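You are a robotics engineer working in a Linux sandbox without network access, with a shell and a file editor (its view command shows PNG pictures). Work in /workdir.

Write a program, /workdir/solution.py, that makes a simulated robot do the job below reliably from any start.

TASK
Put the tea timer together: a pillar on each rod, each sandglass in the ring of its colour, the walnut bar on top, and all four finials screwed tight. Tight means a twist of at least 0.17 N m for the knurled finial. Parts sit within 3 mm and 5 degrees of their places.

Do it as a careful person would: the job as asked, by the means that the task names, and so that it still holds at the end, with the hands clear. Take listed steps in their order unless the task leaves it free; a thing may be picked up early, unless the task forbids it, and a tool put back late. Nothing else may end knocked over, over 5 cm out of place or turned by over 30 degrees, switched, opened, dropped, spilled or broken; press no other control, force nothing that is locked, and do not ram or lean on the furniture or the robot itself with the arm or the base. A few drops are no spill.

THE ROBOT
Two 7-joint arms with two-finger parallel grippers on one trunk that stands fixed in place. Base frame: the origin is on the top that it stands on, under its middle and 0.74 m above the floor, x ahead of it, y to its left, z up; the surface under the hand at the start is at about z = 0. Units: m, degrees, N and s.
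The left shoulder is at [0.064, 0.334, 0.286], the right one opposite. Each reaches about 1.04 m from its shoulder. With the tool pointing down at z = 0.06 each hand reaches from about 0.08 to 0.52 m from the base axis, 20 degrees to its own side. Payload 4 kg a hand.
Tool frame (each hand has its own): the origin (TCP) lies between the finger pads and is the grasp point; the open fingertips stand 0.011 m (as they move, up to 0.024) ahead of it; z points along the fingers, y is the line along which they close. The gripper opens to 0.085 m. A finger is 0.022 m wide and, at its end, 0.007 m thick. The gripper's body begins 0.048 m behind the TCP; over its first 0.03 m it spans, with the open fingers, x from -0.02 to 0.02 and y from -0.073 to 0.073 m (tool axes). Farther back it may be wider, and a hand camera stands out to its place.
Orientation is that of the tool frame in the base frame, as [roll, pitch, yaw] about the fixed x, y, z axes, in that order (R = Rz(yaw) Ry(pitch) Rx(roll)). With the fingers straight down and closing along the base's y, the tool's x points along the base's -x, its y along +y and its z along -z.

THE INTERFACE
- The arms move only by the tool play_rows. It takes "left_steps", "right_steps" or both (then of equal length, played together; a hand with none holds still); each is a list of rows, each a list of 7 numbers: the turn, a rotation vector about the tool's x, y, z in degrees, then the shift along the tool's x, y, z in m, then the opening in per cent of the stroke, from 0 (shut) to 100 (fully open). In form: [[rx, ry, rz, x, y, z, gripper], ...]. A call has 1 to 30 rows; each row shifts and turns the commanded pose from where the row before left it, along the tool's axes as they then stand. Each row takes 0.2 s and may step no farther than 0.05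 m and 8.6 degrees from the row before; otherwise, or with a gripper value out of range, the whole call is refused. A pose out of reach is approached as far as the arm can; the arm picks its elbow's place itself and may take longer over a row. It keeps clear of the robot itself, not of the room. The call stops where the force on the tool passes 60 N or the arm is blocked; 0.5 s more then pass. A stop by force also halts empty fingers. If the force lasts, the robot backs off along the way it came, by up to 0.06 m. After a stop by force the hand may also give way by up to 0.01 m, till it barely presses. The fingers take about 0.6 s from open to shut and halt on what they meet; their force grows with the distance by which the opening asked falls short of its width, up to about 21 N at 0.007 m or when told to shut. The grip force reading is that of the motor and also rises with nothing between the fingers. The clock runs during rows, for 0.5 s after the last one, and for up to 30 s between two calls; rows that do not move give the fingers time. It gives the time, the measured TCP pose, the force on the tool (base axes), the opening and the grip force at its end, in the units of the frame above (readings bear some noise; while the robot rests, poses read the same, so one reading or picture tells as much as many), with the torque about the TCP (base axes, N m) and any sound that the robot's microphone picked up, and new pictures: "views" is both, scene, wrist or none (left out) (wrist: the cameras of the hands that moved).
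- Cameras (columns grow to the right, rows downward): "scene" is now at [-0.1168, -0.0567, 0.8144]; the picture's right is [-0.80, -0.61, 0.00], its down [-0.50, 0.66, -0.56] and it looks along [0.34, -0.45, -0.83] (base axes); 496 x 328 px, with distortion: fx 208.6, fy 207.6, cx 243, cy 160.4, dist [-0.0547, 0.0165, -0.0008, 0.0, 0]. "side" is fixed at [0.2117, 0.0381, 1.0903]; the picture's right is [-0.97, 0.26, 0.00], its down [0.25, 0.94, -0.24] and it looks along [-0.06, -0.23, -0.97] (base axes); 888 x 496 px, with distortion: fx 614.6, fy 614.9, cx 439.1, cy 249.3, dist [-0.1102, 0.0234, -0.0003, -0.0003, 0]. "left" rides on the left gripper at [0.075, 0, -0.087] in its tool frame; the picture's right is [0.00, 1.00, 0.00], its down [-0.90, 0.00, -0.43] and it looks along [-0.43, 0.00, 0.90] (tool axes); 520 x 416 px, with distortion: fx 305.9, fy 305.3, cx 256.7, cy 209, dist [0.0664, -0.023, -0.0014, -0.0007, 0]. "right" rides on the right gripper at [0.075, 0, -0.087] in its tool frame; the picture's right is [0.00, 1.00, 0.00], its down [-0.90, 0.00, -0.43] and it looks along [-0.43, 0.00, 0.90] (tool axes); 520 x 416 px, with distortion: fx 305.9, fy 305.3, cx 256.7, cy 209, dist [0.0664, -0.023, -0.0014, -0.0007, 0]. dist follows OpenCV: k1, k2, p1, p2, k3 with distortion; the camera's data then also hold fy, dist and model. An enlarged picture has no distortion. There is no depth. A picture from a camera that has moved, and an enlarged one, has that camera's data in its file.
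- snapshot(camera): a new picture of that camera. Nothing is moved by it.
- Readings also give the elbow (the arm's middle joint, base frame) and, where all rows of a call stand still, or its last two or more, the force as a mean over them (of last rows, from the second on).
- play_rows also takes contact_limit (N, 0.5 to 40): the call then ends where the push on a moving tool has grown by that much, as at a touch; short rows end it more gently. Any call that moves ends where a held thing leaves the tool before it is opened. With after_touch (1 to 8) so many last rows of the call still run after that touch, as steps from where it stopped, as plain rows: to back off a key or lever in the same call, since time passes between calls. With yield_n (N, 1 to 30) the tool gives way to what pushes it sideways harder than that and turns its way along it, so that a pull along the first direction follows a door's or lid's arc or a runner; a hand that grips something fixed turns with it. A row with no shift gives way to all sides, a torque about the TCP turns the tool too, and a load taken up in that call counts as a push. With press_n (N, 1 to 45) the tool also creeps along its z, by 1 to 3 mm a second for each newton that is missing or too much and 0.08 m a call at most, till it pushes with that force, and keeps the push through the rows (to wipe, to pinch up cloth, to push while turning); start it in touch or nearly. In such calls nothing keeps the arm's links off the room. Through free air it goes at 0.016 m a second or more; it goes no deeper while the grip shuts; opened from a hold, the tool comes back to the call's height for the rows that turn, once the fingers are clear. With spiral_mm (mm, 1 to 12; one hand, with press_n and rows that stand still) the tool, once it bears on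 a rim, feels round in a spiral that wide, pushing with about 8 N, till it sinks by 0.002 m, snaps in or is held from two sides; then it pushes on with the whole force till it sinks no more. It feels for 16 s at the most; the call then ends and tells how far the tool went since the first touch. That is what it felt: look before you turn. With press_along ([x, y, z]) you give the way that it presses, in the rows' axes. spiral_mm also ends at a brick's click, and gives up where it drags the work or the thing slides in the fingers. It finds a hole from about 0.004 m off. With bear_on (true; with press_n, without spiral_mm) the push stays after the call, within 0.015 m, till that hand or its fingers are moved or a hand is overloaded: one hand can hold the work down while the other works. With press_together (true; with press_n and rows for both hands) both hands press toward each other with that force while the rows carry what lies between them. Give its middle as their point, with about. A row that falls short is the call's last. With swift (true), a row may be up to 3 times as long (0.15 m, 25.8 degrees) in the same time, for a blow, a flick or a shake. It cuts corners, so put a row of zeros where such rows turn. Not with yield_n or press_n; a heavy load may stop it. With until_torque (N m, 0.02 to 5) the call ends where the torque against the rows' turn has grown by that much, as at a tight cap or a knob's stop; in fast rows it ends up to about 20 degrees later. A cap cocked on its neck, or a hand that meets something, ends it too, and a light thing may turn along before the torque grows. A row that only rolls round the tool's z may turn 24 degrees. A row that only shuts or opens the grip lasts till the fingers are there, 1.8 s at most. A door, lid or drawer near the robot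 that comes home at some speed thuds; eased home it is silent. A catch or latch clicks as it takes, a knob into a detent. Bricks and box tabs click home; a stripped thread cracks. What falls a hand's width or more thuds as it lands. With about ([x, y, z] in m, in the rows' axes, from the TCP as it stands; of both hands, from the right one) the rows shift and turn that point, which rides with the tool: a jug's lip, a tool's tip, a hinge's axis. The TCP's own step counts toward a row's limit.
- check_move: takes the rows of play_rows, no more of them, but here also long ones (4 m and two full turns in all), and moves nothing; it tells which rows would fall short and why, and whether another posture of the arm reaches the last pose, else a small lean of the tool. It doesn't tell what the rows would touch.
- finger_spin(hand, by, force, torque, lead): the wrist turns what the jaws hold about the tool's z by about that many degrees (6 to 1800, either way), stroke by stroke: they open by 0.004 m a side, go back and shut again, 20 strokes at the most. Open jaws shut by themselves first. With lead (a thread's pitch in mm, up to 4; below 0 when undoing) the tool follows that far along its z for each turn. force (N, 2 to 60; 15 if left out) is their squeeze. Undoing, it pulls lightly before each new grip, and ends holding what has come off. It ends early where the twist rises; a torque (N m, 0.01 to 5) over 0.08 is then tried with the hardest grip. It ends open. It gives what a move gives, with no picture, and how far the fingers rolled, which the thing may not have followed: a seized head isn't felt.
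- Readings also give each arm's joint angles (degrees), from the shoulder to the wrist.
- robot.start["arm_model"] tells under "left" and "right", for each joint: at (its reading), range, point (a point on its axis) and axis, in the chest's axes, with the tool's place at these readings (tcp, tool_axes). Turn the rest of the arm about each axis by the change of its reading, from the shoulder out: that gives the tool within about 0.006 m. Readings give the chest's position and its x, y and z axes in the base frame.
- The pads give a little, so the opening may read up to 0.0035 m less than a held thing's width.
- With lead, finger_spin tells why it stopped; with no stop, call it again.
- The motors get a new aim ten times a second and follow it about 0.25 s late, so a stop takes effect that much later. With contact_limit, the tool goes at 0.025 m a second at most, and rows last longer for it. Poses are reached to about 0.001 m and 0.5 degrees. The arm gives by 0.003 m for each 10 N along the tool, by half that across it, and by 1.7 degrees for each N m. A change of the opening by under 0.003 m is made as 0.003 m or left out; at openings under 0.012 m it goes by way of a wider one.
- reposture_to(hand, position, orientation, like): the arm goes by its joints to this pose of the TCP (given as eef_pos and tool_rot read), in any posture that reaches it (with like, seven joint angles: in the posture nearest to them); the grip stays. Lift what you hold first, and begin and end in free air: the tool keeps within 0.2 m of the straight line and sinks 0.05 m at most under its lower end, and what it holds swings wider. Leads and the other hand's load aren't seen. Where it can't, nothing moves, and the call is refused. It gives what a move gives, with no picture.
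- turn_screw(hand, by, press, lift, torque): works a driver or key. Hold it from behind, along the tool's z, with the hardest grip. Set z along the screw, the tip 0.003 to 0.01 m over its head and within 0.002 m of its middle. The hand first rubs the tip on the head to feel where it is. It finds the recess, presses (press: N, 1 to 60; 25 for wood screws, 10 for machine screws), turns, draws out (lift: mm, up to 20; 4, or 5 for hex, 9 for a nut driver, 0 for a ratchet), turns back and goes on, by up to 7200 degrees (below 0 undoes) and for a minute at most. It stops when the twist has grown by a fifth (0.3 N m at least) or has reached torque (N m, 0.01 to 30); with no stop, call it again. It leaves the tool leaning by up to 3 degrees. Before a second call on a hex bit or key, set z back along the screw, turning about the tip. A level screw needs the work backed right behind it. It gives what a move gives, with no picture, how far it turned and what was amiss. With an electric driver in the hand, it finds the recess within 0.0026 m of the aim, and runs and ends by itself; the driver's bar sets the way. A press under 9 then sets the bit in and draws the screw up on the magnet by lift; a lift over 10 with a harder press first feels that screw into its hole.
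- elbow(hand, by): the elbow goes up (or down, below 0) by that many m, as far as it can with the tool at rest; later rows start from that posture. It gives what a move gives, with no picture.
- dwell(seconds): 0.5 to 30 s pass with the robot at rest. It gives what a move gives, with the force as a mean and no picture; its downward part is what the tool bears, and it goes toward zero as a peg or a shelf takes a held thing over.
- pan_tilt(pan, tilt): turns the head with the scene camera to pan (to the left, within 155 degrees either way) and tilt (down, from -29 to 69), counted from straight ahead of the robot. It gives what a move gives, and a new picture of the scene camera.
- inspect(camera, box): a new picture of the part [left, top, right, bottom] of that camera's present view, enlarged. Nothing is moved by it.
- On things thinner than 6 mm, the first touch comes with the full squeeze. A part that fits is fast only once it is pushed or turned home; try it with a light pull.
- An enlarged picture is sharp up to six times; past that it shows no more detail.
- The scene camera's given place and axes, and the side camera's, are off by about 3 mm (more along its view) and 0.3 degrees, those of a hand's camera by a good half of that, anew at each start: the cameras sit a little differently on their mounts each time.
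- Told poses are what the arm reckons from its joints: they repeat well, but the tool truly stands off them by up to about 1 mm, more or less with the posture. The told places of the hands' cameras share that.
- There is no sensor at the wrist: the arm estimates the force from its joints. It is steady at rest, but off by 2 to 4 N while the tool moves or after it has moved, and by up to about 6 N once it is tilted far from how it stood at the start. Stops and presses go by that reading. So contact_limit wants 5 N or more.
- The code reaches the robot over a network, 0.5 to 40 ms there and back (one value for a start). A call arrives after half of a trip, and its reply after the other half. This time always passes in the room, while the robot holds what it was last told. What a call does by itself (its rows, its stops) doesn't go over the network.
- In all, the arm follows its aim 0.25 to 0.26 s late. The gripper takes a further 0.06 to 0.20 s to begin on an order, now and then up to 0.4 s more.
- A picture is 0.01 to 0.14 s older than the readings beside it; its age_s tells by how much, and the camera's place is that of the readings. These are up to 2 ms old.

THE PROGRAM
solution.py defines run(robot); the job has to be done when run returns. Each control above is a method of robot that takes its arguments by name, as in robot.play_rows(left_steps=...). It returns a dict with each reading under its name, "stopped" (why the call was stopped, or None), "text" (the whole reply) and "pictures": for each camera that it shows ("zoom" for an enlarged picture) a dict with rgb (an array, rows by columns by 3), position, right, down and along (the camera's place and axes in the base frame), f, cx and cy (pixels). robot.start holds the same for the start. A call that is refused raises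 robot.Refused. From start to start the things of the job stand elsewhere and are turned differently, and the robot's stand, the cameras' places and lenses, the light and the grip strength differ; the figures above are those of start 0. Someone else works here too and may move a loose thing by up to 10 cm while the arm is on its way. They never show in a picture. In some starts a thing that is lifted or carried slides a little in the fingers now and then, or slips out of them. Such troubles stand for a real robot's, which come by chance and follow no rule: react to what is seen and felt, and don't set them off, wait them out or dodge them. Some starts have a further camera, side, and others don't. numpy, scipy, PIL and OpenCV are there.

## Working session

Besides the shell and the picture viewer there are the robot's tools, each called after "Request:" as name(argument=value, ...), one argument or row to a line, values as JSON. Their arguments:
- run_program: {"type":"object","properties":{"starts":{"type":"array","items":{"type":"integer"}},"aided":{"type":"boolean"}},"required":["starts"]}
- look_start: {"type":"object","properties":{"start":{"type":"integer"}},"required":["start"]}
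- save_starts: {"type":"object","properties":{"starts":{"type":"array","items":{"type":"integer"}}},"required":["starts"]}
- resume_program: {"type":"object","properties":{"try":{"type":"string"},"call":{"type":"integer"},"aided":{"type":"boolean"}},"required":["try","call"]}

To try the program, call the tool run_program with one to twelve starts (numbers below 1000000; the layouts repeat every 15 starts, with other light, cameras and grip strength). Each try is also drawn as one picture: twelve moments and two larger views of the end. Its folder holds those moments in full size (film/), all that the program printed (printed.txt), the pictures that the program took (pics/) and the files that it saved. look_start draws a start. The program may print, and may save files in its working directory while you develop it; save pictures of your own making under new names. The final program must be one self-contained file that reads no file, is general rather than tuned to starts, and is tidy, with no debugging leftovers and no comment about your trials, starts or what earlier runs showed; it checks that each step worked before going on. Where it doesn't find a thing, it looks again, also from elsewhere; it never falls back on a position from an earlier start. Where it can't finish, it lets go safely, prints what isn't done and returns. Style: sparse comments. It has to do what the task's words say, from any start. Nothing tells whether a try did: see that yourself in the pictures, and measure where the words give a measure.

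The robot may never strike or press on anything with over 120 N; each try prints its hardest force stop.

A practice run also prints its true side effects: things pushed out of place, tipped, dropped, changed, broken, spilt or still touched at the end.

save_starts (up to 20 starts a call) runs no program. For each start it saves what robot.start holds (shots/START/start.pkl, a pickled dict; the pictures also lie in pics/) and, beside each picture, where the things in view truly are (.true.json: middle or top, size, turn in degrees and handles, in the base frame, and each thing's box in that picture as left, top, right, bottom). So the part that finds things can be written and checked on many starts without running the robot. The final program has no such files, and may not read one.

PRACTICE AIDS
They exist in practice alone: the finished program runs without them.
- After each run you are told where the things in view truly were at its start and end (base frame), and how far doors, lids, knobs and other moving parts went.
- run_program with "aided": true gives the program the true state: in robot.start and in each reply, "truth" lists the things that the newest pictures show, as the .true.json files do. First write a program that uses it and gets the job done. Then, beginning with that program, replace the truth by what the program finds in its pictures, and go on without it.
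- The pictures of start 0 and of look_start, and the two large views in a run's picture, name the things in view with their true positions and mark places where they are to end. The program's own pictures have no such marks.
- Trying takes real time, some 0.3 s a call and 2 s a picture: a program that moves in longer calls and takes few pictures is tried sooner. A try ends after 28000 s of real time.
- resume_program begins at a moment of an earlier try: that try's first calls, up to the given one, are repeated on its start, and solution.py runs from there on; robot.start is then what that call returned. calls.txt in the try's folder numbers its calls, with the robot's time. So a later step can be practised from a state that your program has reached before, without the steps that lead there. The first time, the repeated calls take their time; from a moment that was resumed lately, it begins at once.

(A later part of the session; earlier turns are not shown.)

```bash
cd /workdir && ls && wc -l src/*.py && cat b.sh && cat src/a_base.py src/b_arm.py
```

```text
__pycache__
aided.py
an_probe.py
b.sh
dbg.py
devlib.py
dump.py
dv.py
ed.py
ev.py
exp.py
exp2.py
fake.py
fs.py
ins.py
kin0.py
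lg.py
lib.py
ls_shots.py
m.py
meas0.py
mont.py
ov.py
pics
runs
shots
solution.py
src
src_019
start0
stats0.py
stats1.py
t1.py
t10.py
t11.py
t12.py
t13.py
t14.py
t15.py
t16.py
t17.py
t18.py
t19.py
t2.py
t20.py
t21.py
t21b.py
t21c.py
t22.py
t23.py
t24.py
t25.py
t26.py
t3.py
t4.py
t5.py
t6.py
t7.py
t8.py
t9.py
tail.py
tplan.py
tri.py
x2.py
x3.py
x_settle.py
xmodel.py
   145 src/a_base.py
   149 src/b_arm.py
   336 src/c_plan.py
   234 src/d_drive.py
   422 src/e_sight.py
   391 src/f_eyes.py
   423 src/g_job.py
  2100 total
#!/bin/bash
# b.sh [final|noside]
cd /workdir
if [ "$1" = final ]; then cat src/*.py > solution.py; else cat src/*.py tail.py > solution.py; fi
[ "$1" = noside ] && echo "NO_SIDE = True" >> solution.py
[ -n "$2" ] && cat $2 >> solution.py
python3 -m py_compile solution.py && wc -l solution.py
"""Assembles the tea timer: pillars, sandglasses, top bar and finials, by sight and touch."""
from contextlib import suppress
from dataclasses import dataclass, replace
from functools import cache
from itertools import combinations, islice

import cv2
import numpy as np
from scipy import ndimage
from scipy.optimize import linear_sum_assignment
from scipy.spatial import KDTree
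from scipy.spatial.transform import Rotation

UP = np.array([0.0, 0.0, 1.0])

# The parts' measures in m. A part's frame lies in the middle of its foot, with z along its axis.
SLAB = (0.230, 0.080, 0.024)
RODS = (-0.090, -0.030, 0.030, 0.090)
ROD_TIP = 0.134
RINGS = {"green": -0.060, "yellow": 0.0, "red": 0.060}
RING_RADIUS, RING_BORE, SEAT_DEPTH = 0.0204, 0.0153, 0.006
HOLDER = (0.240, 0.060, 0.032)
SOCKETS, SOCKET_FLOOR = (-0.087, -0.029, 0.029, 0.087), 0.012
BAR, BAR_HOLE, BAR_REST = (0.222, 0.044, 0.013), 0.00375, 0.014
WIDTH = {"pillar": 0.016, "glass": 0.028, "bar": BAR[1], "finial": 0.0254}
HEIGHT = {"pillar": 0.086, "glass": 0.095, "bar": BAR[2], "finial": 0.026}
CAP, BEVEL, DRUM, BORE = 0.014, 0.001, 0.012, 0.0036
KNOB = [(0.006, 0.0155), (0.0074, 0.020), (0.003, 0.026)]
TILTS = {kind: np.radians(tilts) for kind, tilts in
         {"pillar": [0, 90], "glass": [0, 90], "finial": [0, 90, 122], "bar": [0]}.items()}
BAR_SEAT = SLAB[2] + HEIGHT["pillar"]
FINIAL_SEAT = BAR_SEAT + BAR[2]
THREAD_START, PITCH = 0.1285, 0.001

STROKE = 0.085
TORQUES = (0.22, 0.18, 0.12)
CARRY_LEVEL, SEATED, UPRIGHT = 0.158, 0.0015, 0.97


class Trouble(Exception):
    """A step did not work out; the suspect is a part that may not be as it was taken to be."""

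    def __init__(self, text, suspect=None):
        super().__init__(text)
        self.suspect = suspect


def unit(v):
    return v / np.maximum(np.linalg.norm(v, axis=-1, keepdims=True), 1e-12)


def wrap(angle, period=2 * np.pi):
    return (angle + period / 2) % period - period / 2


def ramp(value, low, high):
    return np.clip((value - low) / (high - low), 0, 1)


def turn(axis, angle):
    """Rotation matrices about x, y or z (0, 1, 2) for any array of angles."""
    angle = np.asarray(angle, float)
    i, j = (axis + 1) % 3, (axis + 2) % 3
    rot = np.zeros(angle.shape + (3, 3))
    rot[..., axis, axis] = 1
    rot[..., i, i] = rot[..., j, j] = np.cos(angle)
    rot[..., j, i] = np.sin(angle)
    rot[..., i, j] = -np.sin(angle)
    return rot


def spokes(count):
    """Level directions all around, and the directions across them."""
    angles = np.linspace(0, 2 * np.pi, count, endpoint=False)
    return turn(2, angles)[:, :, 0], turn(2, angles)[:, :, 1]


def frame(origin=(0, 0, 0), rot=np.eye(3)):
    origin = np.asarray(origin, float)
    pose = np.zeros(np.broadcast_shapes(origin.shape[:-1], rot.shape[:-2]) + (4, 4))
    pose[..., :3, :3], pose[..., :3, 3], pose[..., 3, 3] = rot, origin, 1
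    return pose


def inverse(pose):
    rot = np.swapaxes(pose[..., :3, :3], -1, -2)
    return frame(-(rot @ pose[..., :3, 3:])[..., 0], rot)


def apply(pose, points):
    return np.asarray(points, float) @ np.swapaxes(pose[..., :3, :3], -1, -2) + (
        pose[..., None, :3, 3] if np.ndim(points) > 1 else pose[..., :3, 3])


def shifted(pose, by):
    return frame(pose[..., :3, 3] + by, pose[..., :3, :3])


def nudge(step):
    """The pose change for a shift and a rotation vector."""
    return frame(step[:3], Rotation.from_rotvec(step[3:6]).as_matrix())


def strayed(pose, other, by):
    return np.linalg.norm(pose[:3, 3] - other[:3, 3]) > by or np.abs(pose - other)[:3, :3].max() > 15 * by


def heading(pose):
    return np.arctan2(pose[1, 0], pose[0, 0])


def tool_axes(yaw, lean=0.0):
    """Fingers down, the camera's side toward yaw, and the wrist leaning that way by lean."""
    return turn(2, yaw) @ turn(1, lean) @ turn(0, np.pi)


def fingertips(gap):
    """How far the fingertips stand ahead of the TCP."""
    return -0.0327 + 0.0571 * np.sqrt(1 - (gap / 0.1142 - 0.085) ** 2)


@dataclass(eq=False)
class Thing:
    kind: str
    pose: np.ndarray
    colour: str = ""
    score: float = 0.0
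    seen: float = 0.0
    support: "Thing | None" = None

    @property
    def at(self):
        return self.pose[:3, 3]

    @property
    def middle(self):
        return self.at + self.pose[:3, 2] * HEIGHT.get(self.kind, 0) / 2

    @property
    def upright(self):
        return self.pose[2, 2] > UPRIGHT

    @property
    def name(self):
        return {"glass": self.colour + " sandglass", "bar": "walnut bar"}.get(self.kind, self.kind)


# ---------------------------------------------------------------- bodies and kinematics

def box(pose, size, foot=0.0):
    return inverse(pose @ frame((0, 0, foot + size[2] / 2))), np.array(size) / 2


def cylinder(pose, radius, height, foot=0.0):
    return inverse(pose @ frame((0, 0, foot + height / 2))), np.array([radius, height / 2])


def solids_of(thing):
    pose = thing.pose
    if thing.kind == "base":
        return [box(pose, SLAB)] + [cylinder(pose @ frame((x, 0, 0)), 0.003, ROD_TIP) for x in RODS]
    if thing.kind == "holder":
        return [box(pose, HOLDER)]
    if thing.kind == "rest":
        return [box(pose @ frame((x, 0, 0)), (0.016, 0.08, BAR_REST)) for x in (-0.077, 0.077)] + [
            box(pose, (0.17, 0.016, BAR_REST))]
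    if thing.kind == "bar":
        return [box(pose, BAR)]
    radius, height = WIDTH[thing.kind] / 2, HEIGHT[thing.kind]
    if thing.kind == "glass":
        return [cylinder(pose, radius, CAP, foot) for foot in (0, height - CAP)] + [cylinder(pose, 0.012, height)]
    if thing.kind == "finial":
        return [cylinder(pose, radius, DRUM), cylinder(pose, 0.0074, height - 0.002)]
    return [cylinder(pose, radius, height)]


def solid_distance(solid, points):
    into, half = solid
    local = points @ into[:3, :3].T + into[:3, 3]
    if len(half) == 2:
        local = np.stack([np.hypot(local[..., 0], local[..., 1]), local[..., 2]], -1)
    out = np.abs(local) - half
    return np.linalg.norm(np.maximum(out, 0), axis=-1) + np.minimum(out.max(-1), 0)


def balls_along(start, end, radius, count):
    points = np.linspace(start, end, count, axis=-2)
    return np.concatenate([points, np.full(points.shape[:-1] + (1,), radius)], -1)


def moved_balls(pose, balls):
    points = apply(pose, balls[:, :3])
    return np.concatenate([points, np.broadcast_to(balls[:, 3:], points.shape[:-1] + (1,))], -1)


def ball_distance(balls, others):
    """The least gap between each set of balls and one other set."""
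    a, b = balls[..., :3], others[:, :3]
    square = (a * a).sum(-1)[..., None] - 2 * a @ b.T + (b * b).sum(-1)
    return (np.sqrt(np.maximum(square, 0)) - others[:, 3] - balls[..., 3:]).min((-1, -2))


def hand_balls(gap):
    """The gripper, its camera and the wrist as balls (x, y, z, radius) in the tool frame."""
    tip, balls = fingertips(gap), []
    for side in (-1, 1):
        balls += [(x, side * (gap / 2 + 0.004), tip - z, 0.0045)
                  for x in (-0.007, 0.007) for z in (0.004, 0.012, 0.021)]
        balls += [(0, side * (gap / 2 + 0.012), tip - z, 0.013) for z in (0.034, 0.050)]
        balls += [(0, side * (0.042 + gap * 0.13), -0.066, 0.021), (0, side * 0.02, -0.068, 0.020),
                  (0, side * 0.025, -0.105, 0.038)]
    balls += [(0.078, 0, -0.097, 0.027), (0.05, 0, -0.125, 0.02), (0.045, 0, -0.172, 0.04),
              (0, 0, -0.15, 0.044), (0, 0, -0.205, 0.042), (0, 0, -0.26, 0.042)]
    return np.array(balls)


def load_balls(kind):
    radius, height = WIDTH[kind] / 2, HEIGHT[kind]
    if kind == "bar":
        return np.concatenate([balls_along((-0.104, y, 0.0065), (0.104, y, 0.0065), 0.008, 13)
                               for y in (-0.015, 0.015)])
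    return balls_along((0, 0, radius), (0, 0, height - radius), radius, 1 if kind == "finial" else 6)


def balls_of(thing):
    return moved_balls(thing.pose, load_balls(thing.kind))


TRUNK_SOLIDS = [cylinder(frame(), 0.052, 0.05), box(frame((-0.022, 0, 0)), (0.184, 0.058, 0.07), 0.035)]
MAST = np.concatenate([balls_along((0, 0, 0.10), (-0.15, 0, 0.73), 0.024, 24),
                       [(-0.16, 0, 0.82, 0.11)]])


class Arm:
    """Kinematics with the elbow upright over the line from the shoulder to the wrist."""

    def __init__(self, name, start):
        self.name = name
        model = start["arm_model"][name]
        points, axes = np.array(model["point"]), unit(np.array(model["axis"]))
        zero, stretched, directions = frame(), [], []
        for point, axis, angle in zip(points, axes, np.radians(model["at"])):
            stretched.append(apply(zero, point))
            directions.append(zero[:3, :3] @ axis)
            rot = Rotation.from_rotvec(-angle * axis).as_matrix()
            zero = zero @ frame(point - rot @ point, rot)
        heights = [stretched[i][2] for i in (1, 3, 5)] + [apply(zero, model["tcp"])[2]]
        self.upper, self.fore, self.hand = np.diff(heights)
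        self.shoulder = np.array(start["chest position"]) + [*stretched[0][:2], heights[0]]
        self.signs = np.sign([d[1 if i % 2 else 2] for i, d in enumerate(directions)])
        self.limits = np.sort(np.radians(model["range"]) * self.signs[:, None], axis=1)
        self.column = balls_along(self.shoulder * [1, 1, 0], self.shoulder, 0.051, 13)
        self.raised = balls_along(self.shoulder, self.shoulder + self.upper * UP, 0.054, 8)

    def joints(self, reading):
        return np.radians(reading[self.name + "_joint angles"]) * self.signs

    def solve(self, poses):
        """Joint angles for tool poses, and how far they stay from their limits."""
        wrist = poses[..., :3, 3] - self.hand * poses[..., :3, 2] - self.shoulder
        out = np.hypot(wrist[..., 0], wrist[..., 1])
        bend = (out ** 2 + wrist[..., 2] ** 2 - self.upper ** 2 - self.fore ** 2) / (2 * self.upper * self.fore)
        q = np.zeros(poses.shape[:-2] + (7,))
        q[..., 0] = np.arctan2(wrist[..., 1], wrist[..., 0])
        q[..., 3] = np.arccos(np.clip(bend, -1, 1))
        q[..., 1] = np.arctan2(out, wrist[..., 2]) - np.arctan2(
            self.fore * np.sin(q[..., 3]), self.upper + self.fore * np.cos(q[..., 3]))
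        rest = turn(1, -q[..., 1] - q[..., 3]) @ turn(2, -q[..., 0]) @ poses[..., :3, :3] @ turn(2, np.pi)
        q[..., 4] = wrap(np.arctan2(rest[..., 1, 2], rest[..., 0, 2]), np.pi)
        rest = turn(2, -q[..., 4]) @ rest
        q[..., 5] = np.arctan2(rest[..., 0, 2], rest[..., 2, 2])
        q[..., 6] = np.arctan2(rest[..., 1, 0], rest[..., 1, 1])
        return q, self.slack(q)

    def slack(self, q):
        room = np.minimum(q - self.limits[:, 0], self.limits[:, 1] - q)
        room[..., 6] -= np.radians(15)
        return np.minimum(room.min(-1), (q[..., 3] - np.radians(16)) / 2)

    def forward(self, q):
        """The elbow's and wrist's places and the tool's pose."""
        rot = turn(2, q[..., 0]) @ turn(1, q[..., 1])
        elbow = self.shoulder + self.upper * rot[..., 2]
        rot = rot @ turn(2, q[..., 2]) @ turn(1, q[..., 3])
        wrist = elbow + self.fore * rot[..., 2]
        rot = rot @ turn(2, q[..., 4]) @ turn(1, q[..., 5]) @ turn(2, q[..., 6] + np.pi)
        return elbow, wrist, frame(wrist + self.hand * rot[..., 2], rot)

    def body(self, q, hand):
        """Balls of the upper arm, the forearm and the hand."""
        elbow, wrist, tool = self.forward(q)
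        shoulder = np.broadcast_to(self.shoulder, elbow.shape)
        return (balls_along(shoulder, elbow, 0.054, 10), balls_along(elbow, wrist, 0.05, 8),
                moved_balls(tool, hand))
```

```bash
cd /workdir && cat src/c_plan.py
```

```text
# ---------------------------------------------------------------- planning

YAWS = np.radians(np.arange(0, 360, 7.5))
LEANS = np.radians(sorted(range(-180, 180, 10), key=abs))
PAD_DEPTH = {"pillar": 0.013, "glass": 0.007, "bar": 0.001, "finial": 0.020}
TUCKS = np.radians([(0, 100, 80), (-6, 118, 68), (-15, 105, 90), (12, 92, 76), (28, 70, 82), (-28, 110, 98)])
ARM_GAP = 0.026


def open_gap(kind):
    return WIDTH[kind] + (0.018 if kind == "bar" else 0.012)


def grips(thing):
    """The points at which the thing can be gripped, from the usual one."""
    if thing.kind == "bar":
        return np.outer([0, -0.02, 0.02], [1, 0, 0])
    lower = {"pillar": [-0.03], "glass": [CAP - HEIGHT["glass"]]}.get(thing.kind, [])
    return np.outer([0] + lower * (not thing.upright), UP)


def tucked(yaws_and_rolls):
    """Postures with the hand drawn up near the shoulder."""
    return np.array([(yaw, a, 0, b, 0, c, roll) for a, b, c in TUCKS for yaw, roll in yaws_and_rolls])


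def shortfall(value, wanted):
    """A cost that grows as a margin shrinks, and is endless where there is none."""
    return np.where(value > 0, np.maximum(1 - value / wanted, 0) ** 2, np.inf)


def lowest(balls):
    return (balls[..., 2] - balls[..., 3]).min(-1)


def extent(balls, directions):
    return (balls[..., :2] @ directions + balls[..., 3:]).max(-2)


def sweep(postures):
    """The postures passed on joint moves through the given ones."""
    return np.concatenate([np.linspace(a, b, 2 + int(np.abs(b - a)[:6].max() / 0.04 + abs(b[6] - a[6]) / 0.2))
                           for a, b in zip(postures, postures[1:])])


@dataclass
class Stop:
    """Tool poses from the free air above the things down to a grasp or a set-down."""
    poses: np.ndarray
    cost: float


@dataclass
class Transfer:
    arm: Arm
    grasp: np.ndarray
    pick: Stop
    cost: float


class Space:
    """What the arms must keep clear of: the robot, the things and whatever lies beyond them."""

    def __init__(self, arms, start):
        self.arms = arms
        self.things, self.refused = [], []
        self.trodden = {arm: [] for arm in arms}
        self.clutter = KDTree(np.zeros((0, 3)))
        self.posts = np.concatenate([MAST] + [arm.column for arm in arms])
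        self.feet = [cylinder(frame(arm.shoulder * [1, 1, 0]), 0.05, 0.1) for arm in arms] + TRUNK_SOLIDS
        self.robot = np.concatenate([self.posts + [0, 0, 0, 0.02]] + [
            part for arm in arms for part in arm.body(arm.joints(start), hand_balls(STROKE))])
        self.known = self.robot
        self.random = np.random.default_rng(0)
        self.fence([], np.zeros((0, 3)))

    def fence(self, things, edges):
        """Keeps the arms near the robot and the things, and within those table edges where a wall may stand."""
        self.known = np.concatenate([self.known] + [[(*thing.middle, 0.13)] for thing in things])
        around = spokes(32)[0][:, :2].T
        walls = edges[extent(self.posts, edges[:, :2].T) < edges[:, 2] - 0.05].T
        self.normals = np.c_[around, walls[:2]]
        self.bounds = np.r_[extent(self.known, around) + 0.02, np.maximum(walls[2], extent(self.robot, walls[:2]) + 0.005)]

    def other(self, arm):
        return self.arms[1 - self.arms.index(arm)]

    def solids(self, without=()):
        return [solid for thing in self.things if thing not in without for solid in solids_of(thing)]

    @staticmethod
    def thing_gap(balls, solids):
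        gap = np.ones(balls.shape[:-2])
        low, high = balls[..., :3].reshape(-1, 3).min(0), balls[..., :3].reshape(-1, 3).max(0)
        for solid in solids:
            middle = -solid[0][:3, 3] @ solid[0][:3, :3]
            if np.linalg.norm(middle - np.clip(middle, low, high)) < np.linalg.norm(solid[1]) + 0.07:
                gap = np.minimum(gap, (solid_distance(solid, balls[..., :3]) - balls[..., 3]).min(-1))
        return gap

    def clutter_gap(self, balls):
        return (self.clutter.query(balls[..., :3], distance_upper_bound=0.15)[0] - balls[..., 3] - 0.012).min(-1, initial=1)

    def fixture_gap(self, balls):
        return np.minimum(ball_distance(balls, self.posts), self.thing_gap(balls, TRUNK_SOLIDS))

    def robot_gap(self, arm, q, hand):
        """The room left toward the bounds and toward the gaps that the robot keeps to itself."""
        upper, fore, hand = arm.body(q, hand)
        whole = np.concatenate([upper[..., 2:, :], fore, hand], -2)
        own = np.linalg.norm(hand[..., :, None, :3] - upper[..., None, 1:7, :3], axis=-1)
        return np.min([ball_distance(whole, MAST) - 0.008,
                       ball_distance(whole, self.other(arm).column) - 0.021,
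                       ball_distance(hand, arm.column) - 0.013,
                       self.thing_gap(hand, TRUNK_SOLIDS),
                       (own - hand[..., 3:] - upper[..., None, 1:7, 3]).min((-1, -2)) - 0.005,
                       (self.bounds - extent(whole, self.normals)).min(-1)], 0)

    def pose_cost(self, arm, poses, gap, solids):
        """The cost of each row of tool poses."""
        q, slack = arm.solve(poses)
        cost = 3 * shortfall(slack.min(-1) - np.radians(1), np.radians(7))
        cost[np.abs(np.diff(q, axis=-2)).max((-1, -2), initial=0) > np.radians(50)] = np.inf
        for other, pose in self.refused:
            cost[(other is arm) & (np.abs(poses - pose).max((-1, -2)) < 0.03).any(-1)] = np.inf
        live = np.isfinite(cost)
        if not live.any():
            return cost
        q, hand = q[live], hand_balls(gap)
        balls = moved_balls(poses[live], hand)
        room = np.minimum(self.thing_gap(balls, solids + TRUNK_SOLIDS), lowest(balls[..., hand[:, 3] > 0.015, :]))
        extra = 6 * shortfall(np.where(lowest(balls) > 0.0008, room, 0).min(-1) - 0.001, 0.014)
        room = self.robot_gap(arm, q, hand).min(-1)
        extra += 8 * shortfall(room + 0.008, 0.034) + 15 * ramp(room, 0.002, -0.008)
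        extra += 12 * shortfall(np.maximum(self.clutter_gap(balls).min(-1) + 0.01, 1e-3), 0.035)
        extra += 2 * shortfall(np.abs(q[..., 5]).min(-1) + 1e-3, np.radians(25))
        extra += 3 * ramp(ball_distance(np.concatenate(arm.body(q, hand), -2), self.other(arm).raised).min(-1), 0.05, -0.03)
        extra += 8 * ramp(-np.sign(arm.shoulder[1]) * q[..., 0], 1.7, 2.0).max(-1)
        cost[live] += extra + 0.3 * ramp(q[..., 1], 0.4, 1.4).max(-1) + 0.15 * (q[..., 6] ** 2).max(-1) / np.pi
        return cost

    def stops(self, arm, kind, tools, grasp, solids, straight):
        """The ways down to tool poses: upright over the last stretch, else along the tool's axis."""
        tools, load = tools[tools[:, 2, 2] < -0.48], moved_balls(grasp, load_balls(kind))
        if not len(tools):
            return []
        hand = np.concatenate([hand_balls(open_gap(kind)), load])
        rise = np.maximum(CARRY_LEVEL - lowest(moved_balls(tools, hand)), 0.02)[:, None] * [1, 0.7, 0.4, 0.22, 0]
        back = tools[:, None, :3, 2] / np.minimum(tools[:, None, 2:3, 2], -0.6) * [1, 1, 0]
        ways, costs = [], []
        for slant in (0.0, 0.6):
            poses = shifted(tools[:, None], rise[..., None] * UP + slant * np.maximum(rise - straight, 0)[..., None] * back)
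            cost = self.pose_cost(arm, poses, open_gap(kind), solids) + slant
            gaps = self.fixture_gap(moved_balls(poses, load))
            cost += 3 * shortfall(gaps.min(-1) + np.maximum(0.003 - gaps[:, -1], 0), 0.01)
            if slant:
                gaps = self.thing_gap(moved_balls(poses, load), solids)
                cost += 3 * shortfall(np.where(rise > straight, gaps, 1).min(-1) - 0.006, 0.02)
            ways.append(poses)
            costs.append(cost)
        best = np.argmin(costs, 0)
        return sorted((Stop(ways[k][i], costs[k][i]) for i, k in enumerate(best) if np.isfinite(costs[k][i])),
                      key=lambda stop: stop.cost)

    @staticmethod
    def spins(kind, pose):
        """The poses of a thing that look the same as this one and can be gripped level."""
        if kind == "bar":
            return pose @ frame(rot=turn(2, np.array([0, np.pi])))
        if pose[2, 2] > UPRIGHT:
            return frame(apply(pose, HEIGHT[kind] * UP) - HEIGHT[kind] * UP, turn(2, YAWS))
        across = unit(np.cross(UP, pose[:3, 2]))
        level = frame(pose[:3, 3], np.stack([np.cross(across, pose[:3, 2]), across, pose[:3, 2]], 1))
        ends = [level] + [level @ frame((0, 0, HEIGHT[kind]), turn(1, np.pi))] * (kind == "pillar")
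        return np.array([end @ frame(rot=turn(2, angle)) for end in ends for angle in (0, np.pi)])

    @staticmethod
    def grasp(kind, spin, lean, along):
        """The thing's pose in the tool frame for one way of gripping it."""
        axes, tip = tool_axes(0, lean), fingertips(WIDTH[kind])
        pads = along + (HEIGHT[kind] - PAD_DEPTH[kind]) * UP
        tool = spin @ frame(pads - axes[:, 2] * (tip - 0.019), axes)
        corners = apply(tool, [(x, 0, tip) for x in (-0.011, 0.011)])
        floor = max(lowest(moved_balls(spin, load_balls(kind))) - 0.008 * (kind == "bar"), 0)
        lift = floor + 0.0018 - corners[:, 2].min()
        if lift > 0:
            share = 0.5 + 0.5 * min(abs(tool[2, 0]) / 0.85, 1)
            low = corners[np.argsort(corners[:, 2])].T @ [share, 1 - share]
            tool = shifted(tool, (apply(spin, pads) - low) * [1, 1, 0] + lift * UP)
        return inverse(tool) @ spin

    def picks(self, arm, thing, lean, along):
        """Pairs of a grasp and the best way to take the thing with it."""
        spins, solids = self.spins(thing.kind, thing.pose), self.solids([thing])
        straight = 0.04 if thing.kind == "pillar" else 0.02
        palm = np.array([ball for ball in hand_balls(WIDTH[thing.kind]) if ball[3] > 0.015])
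        for group in [spins] if thing.upright else spins[:, None]:
            grasp = self.grasp(thing.kind, group[0], lean, along)
            if ball_distance(moved_balls(grasp, load_balls(thing.kind)), palm) > 0.003:
                for stop in self.stops(arm, thing.kind, group @ inverse(grasp), grasp, solids, straight)[:1]:
                    yield grasp, stop

    def places(self, arm, thing, grasp, goal):
        """The ways to set a held thing down at the goal."""
        tools = self.spins(thing.kind, goal) @ inverse(grasp)
        return self.stops(arm, thing.kind, tools, grasp, self.solids([thing]), 1.0)

    def transfers(self, thing, goals, limit=np.inf):
        """For each goal, the cheapest way to bring the thing there in one grip, or None."""
        best, bars = [None] * len(goals), np.full(len(goals), limit)
        for lean in LEANS:
            for along in grips(thing):
                price = 0.3 * (lean != 0) + 25 * np.abs(along).sum() + (lean / np.radians(25 if thing.upright else 60)) ** 2
                for arm in self.arms:
                    for grasp, pick in self.picks(arm, thing, lean, along) if price < bars.max(initial=0) else []:
                        for i in np.flatnonzero(price + pick.cost < bars):
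                            for place in self.places(arm, thing, grasp, goals[i])[:1]:
                                cost = price + pick.cost + place.cost
                                if cost < bars[i]:
                                    best[i], bars[i] = Transfer(arm, grasp, pick, cost), cost
        return best

    @staticmethod
    def pushers(height):
        """Poses of the shut hand just above the floor, and just short of pushing something of that height along x."""
        leans = np.radians([0, -11, 11, -24, 24, -40, 40])
        axes = turn(1, leans)[:, None] @ np.concatenate([tool_axes(across, leans) for across in (-np.pi / 2, np.pi / 2)])
        tools = frame(-fingertips(0) * axes[..., 2], axes).reshape(-1, 4, 4)
        tools = shifted(tools, np.outer(0.0025 - lowest(moved_balls(tools, hand_balls(0))), UP))
        x, _, z, radius = moved_balls(tools, hand_balls(0)).T
        front = np.where(z - radius < height, x + radius, -1).max(0) + 0.007
        return np.concatenate([shifted(tools, np.outer(front, [-1, 0, 0]) + [0, y, 0]) for y in (0, -0.007, 0.007)])

    def shoves(self, thing):
        """Ways to push a thing aside with the shut fingers: the arm, the hand's poses and the thing's shift."""
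        balls, solids = balls_of(thing), self.solids([thing])
        axis, pushers = thing.pose[:3, 2 * (thing.kind != "bar")], self.pushers(2 * balls[0, 3])
        for angle in np.arctan2(axis[1], axis[0]) + YAWS[::2 if thing.kind == "finial" else 12]:
            way = turn(2, angle)[:, 0]
            rear = thing.middle - (extent(balls, -way[:2, None])[0] + thing.middle @ way) * way
            tools = frame((*rear[:2], max(lowest(balls), 0)), turn(2, angle)) @ pushers[:, None]
            for length in (0.025, 0.05, 0.1, 0.15, 0.2):
                gaps = self.thing_gap(balls + np.linspace(0, length * np.r_[way, 0], 15)[:, None], solids + self.feet)
                if gaps.min() < min(gaps[0], 0) - 0.003:
                    break
                poses = shifted(tools, [CARRY_LEVEL * UP, 0.08 * UP, *np.linspace(0, (length + 0.007) * way, 5)])
                costs = np.array([self.pose_cost(arm, poses, 0.0, solids) for arm in self.arms]) + 4 * (1 + tools[:, 0, 2, 2])
                k, i = np.unravel_index(costs.argmin(), costs.shape)
                if not np.isfinite(costs[k, i]):
                    break
                yield self.arms[k], Stop(poses[i], costs[k, i] + 20 * length), length * way

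    @staticmethod
    def rolls(arm, points, angles):
        """Upright tool poses at the points, with the wrist's last joint at each of the angles."""
        out = points - arm.shoulder
        return frame(points[..., None, :], tool_axes(np.arctan2(out[..., 1], out[..., 0])[..., None] - angles))

    def wrenches(self, arm, finial):
        """The way down to a finial on its rod, and the angle through which the hand can turn it at a time."""
        grasp, step = self.grasp("finial", frame(), 0.0, 0.0), np.radians(10)
        tools = self.rolls(arm, finial.at + inverse(grasp)[:3, 3], np.arange(-12, 13) * step)
        solids = self.solids([finial] + [thing for thing in self.things if thing.kind == "bar"])
        costs = self.pose_cost(arm, shifted(tools[:, None], [0.05 * UP, -0.005 * UP]), open_gap("finial"), solids)
        spans = [(costs[i:i + n + 1].max() + 30 / n, i, n) for n in range(5, 17) for i in range(len(costs) - n)]
        cost, first, count = min(spans)
        return Stop(shifted(tools[first], [0.05 * UP, 0 * UP]), cost), count * step

    def lookouts(self, arm, point, mount):
        """Tool poses, the best first, from which the hand's camera has the point before it."""
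        leans, reaches = np.radians([0, -17, 20, -35, 35, -55]), np.array([0.3, 0.37, 0.46])
        yaw, lean, reach = [values.ravel() for values in np.meshgrid(YAWS[::4], leans, reaches)]
        axes = tool_axes(yaw, lean)
        ahead = apply(mount, reach[:, None] * unit(np.array([0, -0.15, 1])))
        poses = frame(point - (axes @ ahead[..., None])[..., 0], axes)
        sights = balls_along((poses @ mount)[:, :3, 3], np.broadcast_to(point, (len(poses), 3)), 0.01, 12)
        costs = self.pose_cost(arm, poses[:, None], STROKE, self.solids()) + 4 * reach + lean ** 2
        costs += 3 * (self.fixture_gap(sights[:, :-1]) < 0)
        costs[lowest(moved_balls(poses, hand_balls(STROKE))) < CARRY_LEVEL] = np.inf
        return [Stop(poses[i:i + 1], costs[i]) for i in np.argsort(costs) if np.isfinite(costs[i])]

    def margins(self, arm, q, hand, solids, others):
        """For each posture, the room toward the robot, the things, the clutter, the other arm and the ground."""
        body = arm.body(q, hand)
        return np.stack([self.robot_gap(arm, q, hand), self.thing_gap(body[2], solids) - 0.005, self.clutter_gap(body[2]),
                         ball_distance(np.concatenate(body, -2)[..., 1:, :], others) - ARM_GAP,
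                         lowest(body[2]) - CARRY_LEVEL + 0.025], -1)

    def route(self, arm, start, end, hand, solids, others):
        """Postures that lead from start to end with room to spare, or None."""
        ends = np.array([start, end])
        at_ends = self.margins(arm, ends, hand, solids, others) - 0.002
        if at_ends[1, 3] < -0.007:
            return None

        def clear(q, wanted):
            away = np.abs(q[:, None] - ends)[..., :6].max(-1)
            needed = np.minimum((at_ends + 0.08 * away[..., None]).min(1), wanted)
            return (self.margins(arm, q, hand, solids, others) >= needed).all(-1)

        def linked(a, b, wanted):
            q = sweep([a, b])
            return clear(q[::4], wanted).all() and clear(q, wanted).all()

        spread = np.array([0.3, 0.3, 0, 0.35, 0.12, 0.3, 0.9]) * np.linspace(0.15, 1.8, 700)[:, None]
        hubs = np.array([*self.trodden[arm][:-9:-1], *tucked(np.linspace(start, end, 3)[:, [0, 6]])])
        for wanted in (0.012, 0.002, np.array([0.002, 0.002, -0.02, 0.002, 0.002])):
            if linked(start, end, wanted):
                return [start, end]
            vias = start + self.random.uniform(size=(700, 1)) * (end - start) + self.random.normal(size=(700, 7)) * spread
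            vias = vias[(arm.slack(vias) > 0.02) & (arm.forward(vias)[2][:, 2, 2] < -0.45)]
            vias, trees = vias[clear(vias, wanted)], [[[start]], [[end]]]
            for via in [*vias[:25], *hubs[clear(hubs, wanted)], *vias[25:110]]:
                branches = []
                for tree in trees:
                    nearest = sorted(tree[1:], key=lambda branch: np.abs(branch[-1] - via).sum())[:2]
                    branch = next((b for b in tree[:1] + nearest if linked(b[-1], via, wanted)), None)
                    if branch:
                        branches.append(branch)
                        tree.append(branch + [via])
                if len(branches) == 2:
                    return branches[0] + [via] + branches[1][::-1]
        return None

    def parkings(self, arm, now, hand, avoid, spare):
        """Postures that leave room for the balls to avoid, and if possible for the spare ones; the best first."""
        q = tucked([(yaw, roll) for yaw in np.radians(np.arange(-130, 131, 10)) for roll in (np.clip(now[6], -2.3, 2.3), 0)])
        room = self.robot_gap(arm, q, hand)
        q, room = q[room > 0.003], room[room > 0.003]
        bodies = np.concatenate(arm.body(q, hand), -2)[:, 2:]
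        cost = 2 * shortfall(room, 0.04) + 0.3 * np.abs(q - now).max(-1)
        cost += 8 * shortfall(np.array([ball_distance(body, avoid) for body in bodies]) - ARM_GAP, 0.06)
        cost += 4 * ramp(np.array([ball_distance(body, spare) for body in bodies]), 0.07, -0.07)
        return [q[i] for i in np.argsort(cost)[:5] if np.isfinite(cost[i])]
```

```bash
cd /workdir && cat src/d_drive.py
```

```text
# ---------------------------------------------------------------- driving the robot

class Blocked(Trouble):
    """The arm cannot take the planned way."""


class Driver:
    """Moves the arms and keeps track of what they were told and what they hold."""

    def __init__(self, robot, space):
        self.robot, self.space, self.reading = robot, space, robot.start
        self.aim = {arm: self.tool(arm) for arm in space.arms}
        self.opening = {arm: 100.0 for arm in space.arms}
        self.held, self.squeeze, self.mishap = {}, {}, None

    def call(self, control, **arguments):
        try:
            reply = getattr(self.robot, control)(**arguments)
        except self.robot.Refused as refusal:
            raise Blocked(f"{control} was refused: {refusal}") from None
        if "left_eef_pos" in reply:
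            self.reading = reply
        return reply

    def tool(self, arm):
        rot = Rotation.from_euler("xyz", self.reading[arm.name + "_tool_rot"], degrees=True)
        return frame(self.reading[arm.name + "_eef_pos"], rot.as_matrix())

    def gap(self, arm):
        return self.reading[arm.name + "_finger_gap"]

    def hand(self, arm):
        balls = hand_balls(self.gap(arm))
        if arm in self.held:
            thing, grasp = self.held[arm]
            balls = np.concatenate([balls, moved_balls(grasp, load_balls(thing.kind))])
        return balls

    def balls(self, arm):
        return np.concatenate(arm.body(arm.joints(self.reading), self.hand(arm)))

    def check_hold(self, arm):
        if arm in self.held:
            thing, grasp = self.held[arm]
            thing.pose = self.tool(arm) @ grasp
            if self.gap(arm) < 0.008 or "left the tool" in (self.reading["stopped"] or ""):
                del self.held[arm]
                self.lose(thing)
                raise Trouble(f"the {thing.name} slipped out of the fingers")

    def lose(self, thing):
        self.space.things.remove(thing)
        self.mishap = thing.middle * [1, 1, 0]

    def steps(self, arm, poses, pace):
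        """Rows that lead through the poses, and the pose that each of them ends at."""
        rows, ends, at = [], [], self.aim[arm]
        for pose in poses:
            spin = Rotation.from_matrix(at[:3, :3].T @ pose[:3, :3]).as_rotvec()
            way = pose[:3, 3] - at[:3, 3]
            count = int(max(np.linalg.norm(way) / pace, np.linalg.norm(spin) / 0.1)) + 1
            for _ in range(count):
                step = np.r_[at[:3, :3].T @ way, spin] / count
                rows.append([*np.degrees(step[3:]).tolist(), *step[:3].tolist(), self.opening[arm]])
                at = at @ nudge(step)
                ends.append(at)
        return rows, ends

    def can_follow(self, arm, poses):
        rows = self.steps(arm, poses, 0.045)[0][:30]
        return "short" not in self.call("check_move", **{arm.name + "_steps": rows})["text"]

    def follow(self, arm, poses, pace=0.025, touch=None):
        """Moves in straight lines through the poses; tells whether it got to the last unhindered."""
        rows, ends = self.steps(arm, poses, pace)
        options = {"contact_limit": touch} if touch else {}
        for first in range(0, len(rows), 30):
            reply = self.call("play_rows", **{arm.name + "_steps": rows[first:first + 30]}, **options)
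            trail = np.array([self.aim[arm]] + ends[first:first + 30])
            self.aim[arm] = trail[-1]
            if reply["stopped"]:
                on_trail = "measured one" not in reply["stopped"]
                self.aim[arm] = nearest_on(trail, self.tool(arm)) if on_trail else self.tool(arm)
            self.check_hold(arm)
            if reply["stopped"]:
                return False
        return True

    def glide(self, arm, poses):
        """Moves gently through what should be free air."""
        if not self.follow(arm, poses, 0.01, touch=12):
            self.space.refused.append((arm, poses[0]))
            raise Trouble(f"the {arm.name} hand met something on its way")

    def miss(self, arm, pose):
        return pose[:3, 3] - self.tool(arm)[:3, 3]

    def settle(self, arm, pose, within=0.0004):
        """Trims the aim until the tool stands at the pose; returns the trim."""
        for _ in range(3):
            miss = self.miss(arm, pose)
            if np.hypot(*miss[:2]) < within:
                break
            self.follow(arm, [shifted(self.aim[arm], 0.7 * np.clip(miss, -0.003, 0.003))])
        return self.aim[arm][:3, 3] - pose[:3, 3]

    def grip(self, arm, gap):
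        self.opening[arm] = float(np.clip(100 * gap / STROKE, 0, 100))
        self.call("play_rows", **{arm.name + "_steps": [[0, 0, 0, 0, 0, 0, self.opening[arm]]]})

    def check_width(self, arm, kind, suspect=None):
        if abs(self.gap(arm) + 0.001 - WIDTH[kind]) > 0.004:
            raise Trouble(f"the fingers did not close on the {kind}", suspect)
        self.squeeze[arm] = self.reading[arm.name + "_gripper_force"]

    def release(self, arm, gap):
        self.held.pop(arm, None)
        self.grip(arm, gap)

    def feel_in(self, arm):
        """Feels round for the hole under the held thing."""
        self.call("play_rows", **{arm.name + "_steps": [[0] * 7] * 3}, press_n=8, spiral_mm=3,
                  press_along=(-self.aim[arm][2, :3]).tolist())
        self.aim[arm] = self.tool(arm)
        self.check_hold(arm)

    def roll(self, arm, angle):
        """Rolls the hand about its own axis."""
        count = int(abs(angle) / 0.4) + 1
        row = [0, 0, np.degrees(angle) / count, 0, 0, 0, self.opening[arm]]
        if self.call("play_rows", **{arm.name + "_steps": [row] * count})["stopped"]:
            self.aim[arm] = self.tool(arm)
            raise Trouble(f"the {arm.name} hand could not turn")
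        self.aim[arm] = self.aim[arm] @ frame(rot=turn(2, angle))

    def roll_back(self, arm, pose):
        """Rolls the open, upright hand anticlockwise to the pose."""
        self.roll(arm, 0.5 - (heading(pose) - heading(self.aim[arm]) + 0.5) % (2 * np.pi))
        self.follow(arm, [pose])

    def wind(self, arm, pose, angle, dip=0.0):
        """One quick clockwise stroke on a finial, with the fingers lower than the pose by dip."""
        self.roll_back(arm, pose)
        if dip:
            self.follow(arm, [shifted(pose, -dip * UP)])
        self.grip(arm, 0)
        self.check_width(arm, "finial")
        self.roll(arm, angle)
        self.grip(arm, open_gap("finial"))
        if dip:
            self.follow(arm, [shifted(self.aim[arm], dip * UP)])

    def twist(self, arm, pose, angle, torque):
        """One clockwise stroke that feels the twist; tells whether it rose to the torque."""
        self.roll_back(arm, pose)
        reply = self.call("finger_spin", hand=arm.name, by=np.degrees(angle), torque=torque)
        self.aim[arm], self.opening[arm] = self.tool(arm), 100 * self.gap(arm) / STROKE
        return "torque" in (reply["stopped"] or "")

    def rise(self, arm):
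        """Takes the hand and its load straight up out of the things."""
        balls = moved_balls(self.aim[arm], self.hand(arm))
        up = CARRY_LEVEL - lowest(balls)
        if up > 0.01:
            self.follow(arm, [shifted(self.aim[arm], up * UP)], touch=15)

    def repose(self, arm, q, pose=None):
        pose = arm.forward(q)[2] if pose is None else pose
        angles = Rotation.from_matrix(pose[:3, :3]).as_euler("xyz", degrees=True)
        reply = self.call("reposture_to", hand=arm.name, position=pose[:3, 3].tolist(),
                          orientation=angles.tolist(), like=np.degrees(q * arm.signs).tolist())
        self.aim[arm] = self.tool(arm) if reply["stopped"] else pose
        self.check_hold(arm)
        if reply["stopped"]:
            self.space.refused.append((arm, pose))
            raise Trouble(reply["stopped"])

    def way_to(self, arm, q):
        space = self.space
        solids = space.solids([self.held[arm][0]] if arm in self.held else [])
        return space.route(arm, arm.joints(self.reading), q, self.hand(arm), solids, self.balls(space.other(arm)))

    def go(self, arm, path, pose=None):
        """Goes through the postures in legs short enough for the tool to keep near a straight line and a load to tip little."""
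        postures = []
        self.space.trodden[arm] += path[:-1]
        for a, b in zip(path, path[1:]):
            tipping = np.linalg.norm(np.subtract(*arm.forward(np.array([a, b]))[2][:, 2, :3])) * (arm in self.held)
            postures += list(np.linspace(a, b, 2 + int(max(np.abs(b - a)[:6].max(), 3 * tipping)))[1:])
        for q in postures[:-1]:
            self.repose(arm, q)
        self.repose(arm, postures[-1], pose)

    def park(self, arm, avoid, spare):
        avoid = np.concatenate([avoid, self.balls(self.space.other(arm))])
        for q in self.space.parkings(arm, arm.joints(self.reading), self.hand(arm), avoid, spare):
            path = self.way_to(arm, q)
            if path:
                self.go(arm, path)
                return True
        return False

    def bulk(self, arm, postures):
        return np.concatenate(arm.body(np.array(postures), self.hand(arm)), -2).reshape(-1, 4)

    def make_room(self, arm, poses, anyway=False):
        """Has the other arm make way if it stands near the way through these poses."""
        other, stations = self.space.other(arm), arm.solve(poses)[0]
        avoid, spare = self.bulk(arm, stations), self.bulk(arm, sweep([arm.joints(self.reading), *stations])[::3])
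        if anyway or ball_distance(self.balls(other)[2:], spare) < ARM_GAP + 0.025:
            if not self.park(other, avoid, spare):
                self.park(arm, other.column, other.column + [0.15, 0, 0.1, 0.3])
                self.park(other, avoid, spare)

    def travel(self, arm, poses):
        """Goes through the free air to the first pose, with room for the rest."""
        q = arm.solve(poses[0])[0]
        for anyway in (False, True):
            self.make_room(arm, poses, anyway)
            path = self.way_to(arm, q)
            if path:
                return self.go(arm, path, poses[0])
        raise Blocked(f"the {arm.name} arm has no clear way")


def nearest_on(trail, pose):
    """The pose on a trail of poses that lies nearest to the given one."""
    starts, ways = trail[:-1, :3, 3], np.diff(trail[:, :3, 3], axis=0)
    shares = np.clip(((pose[:3, 3] - starts) * ways).sum(1) / np.maximum((ways ** 2).sum(1), 1e-12), 0, 1)
    points = starts + shares[:, None] * ways
    k = np.linalg.norm(points - pose[:3, 3], axis=1).argmin()
    return frame(points[k], trail[k + int(shares[k] > 0.5), :3, :3])
```

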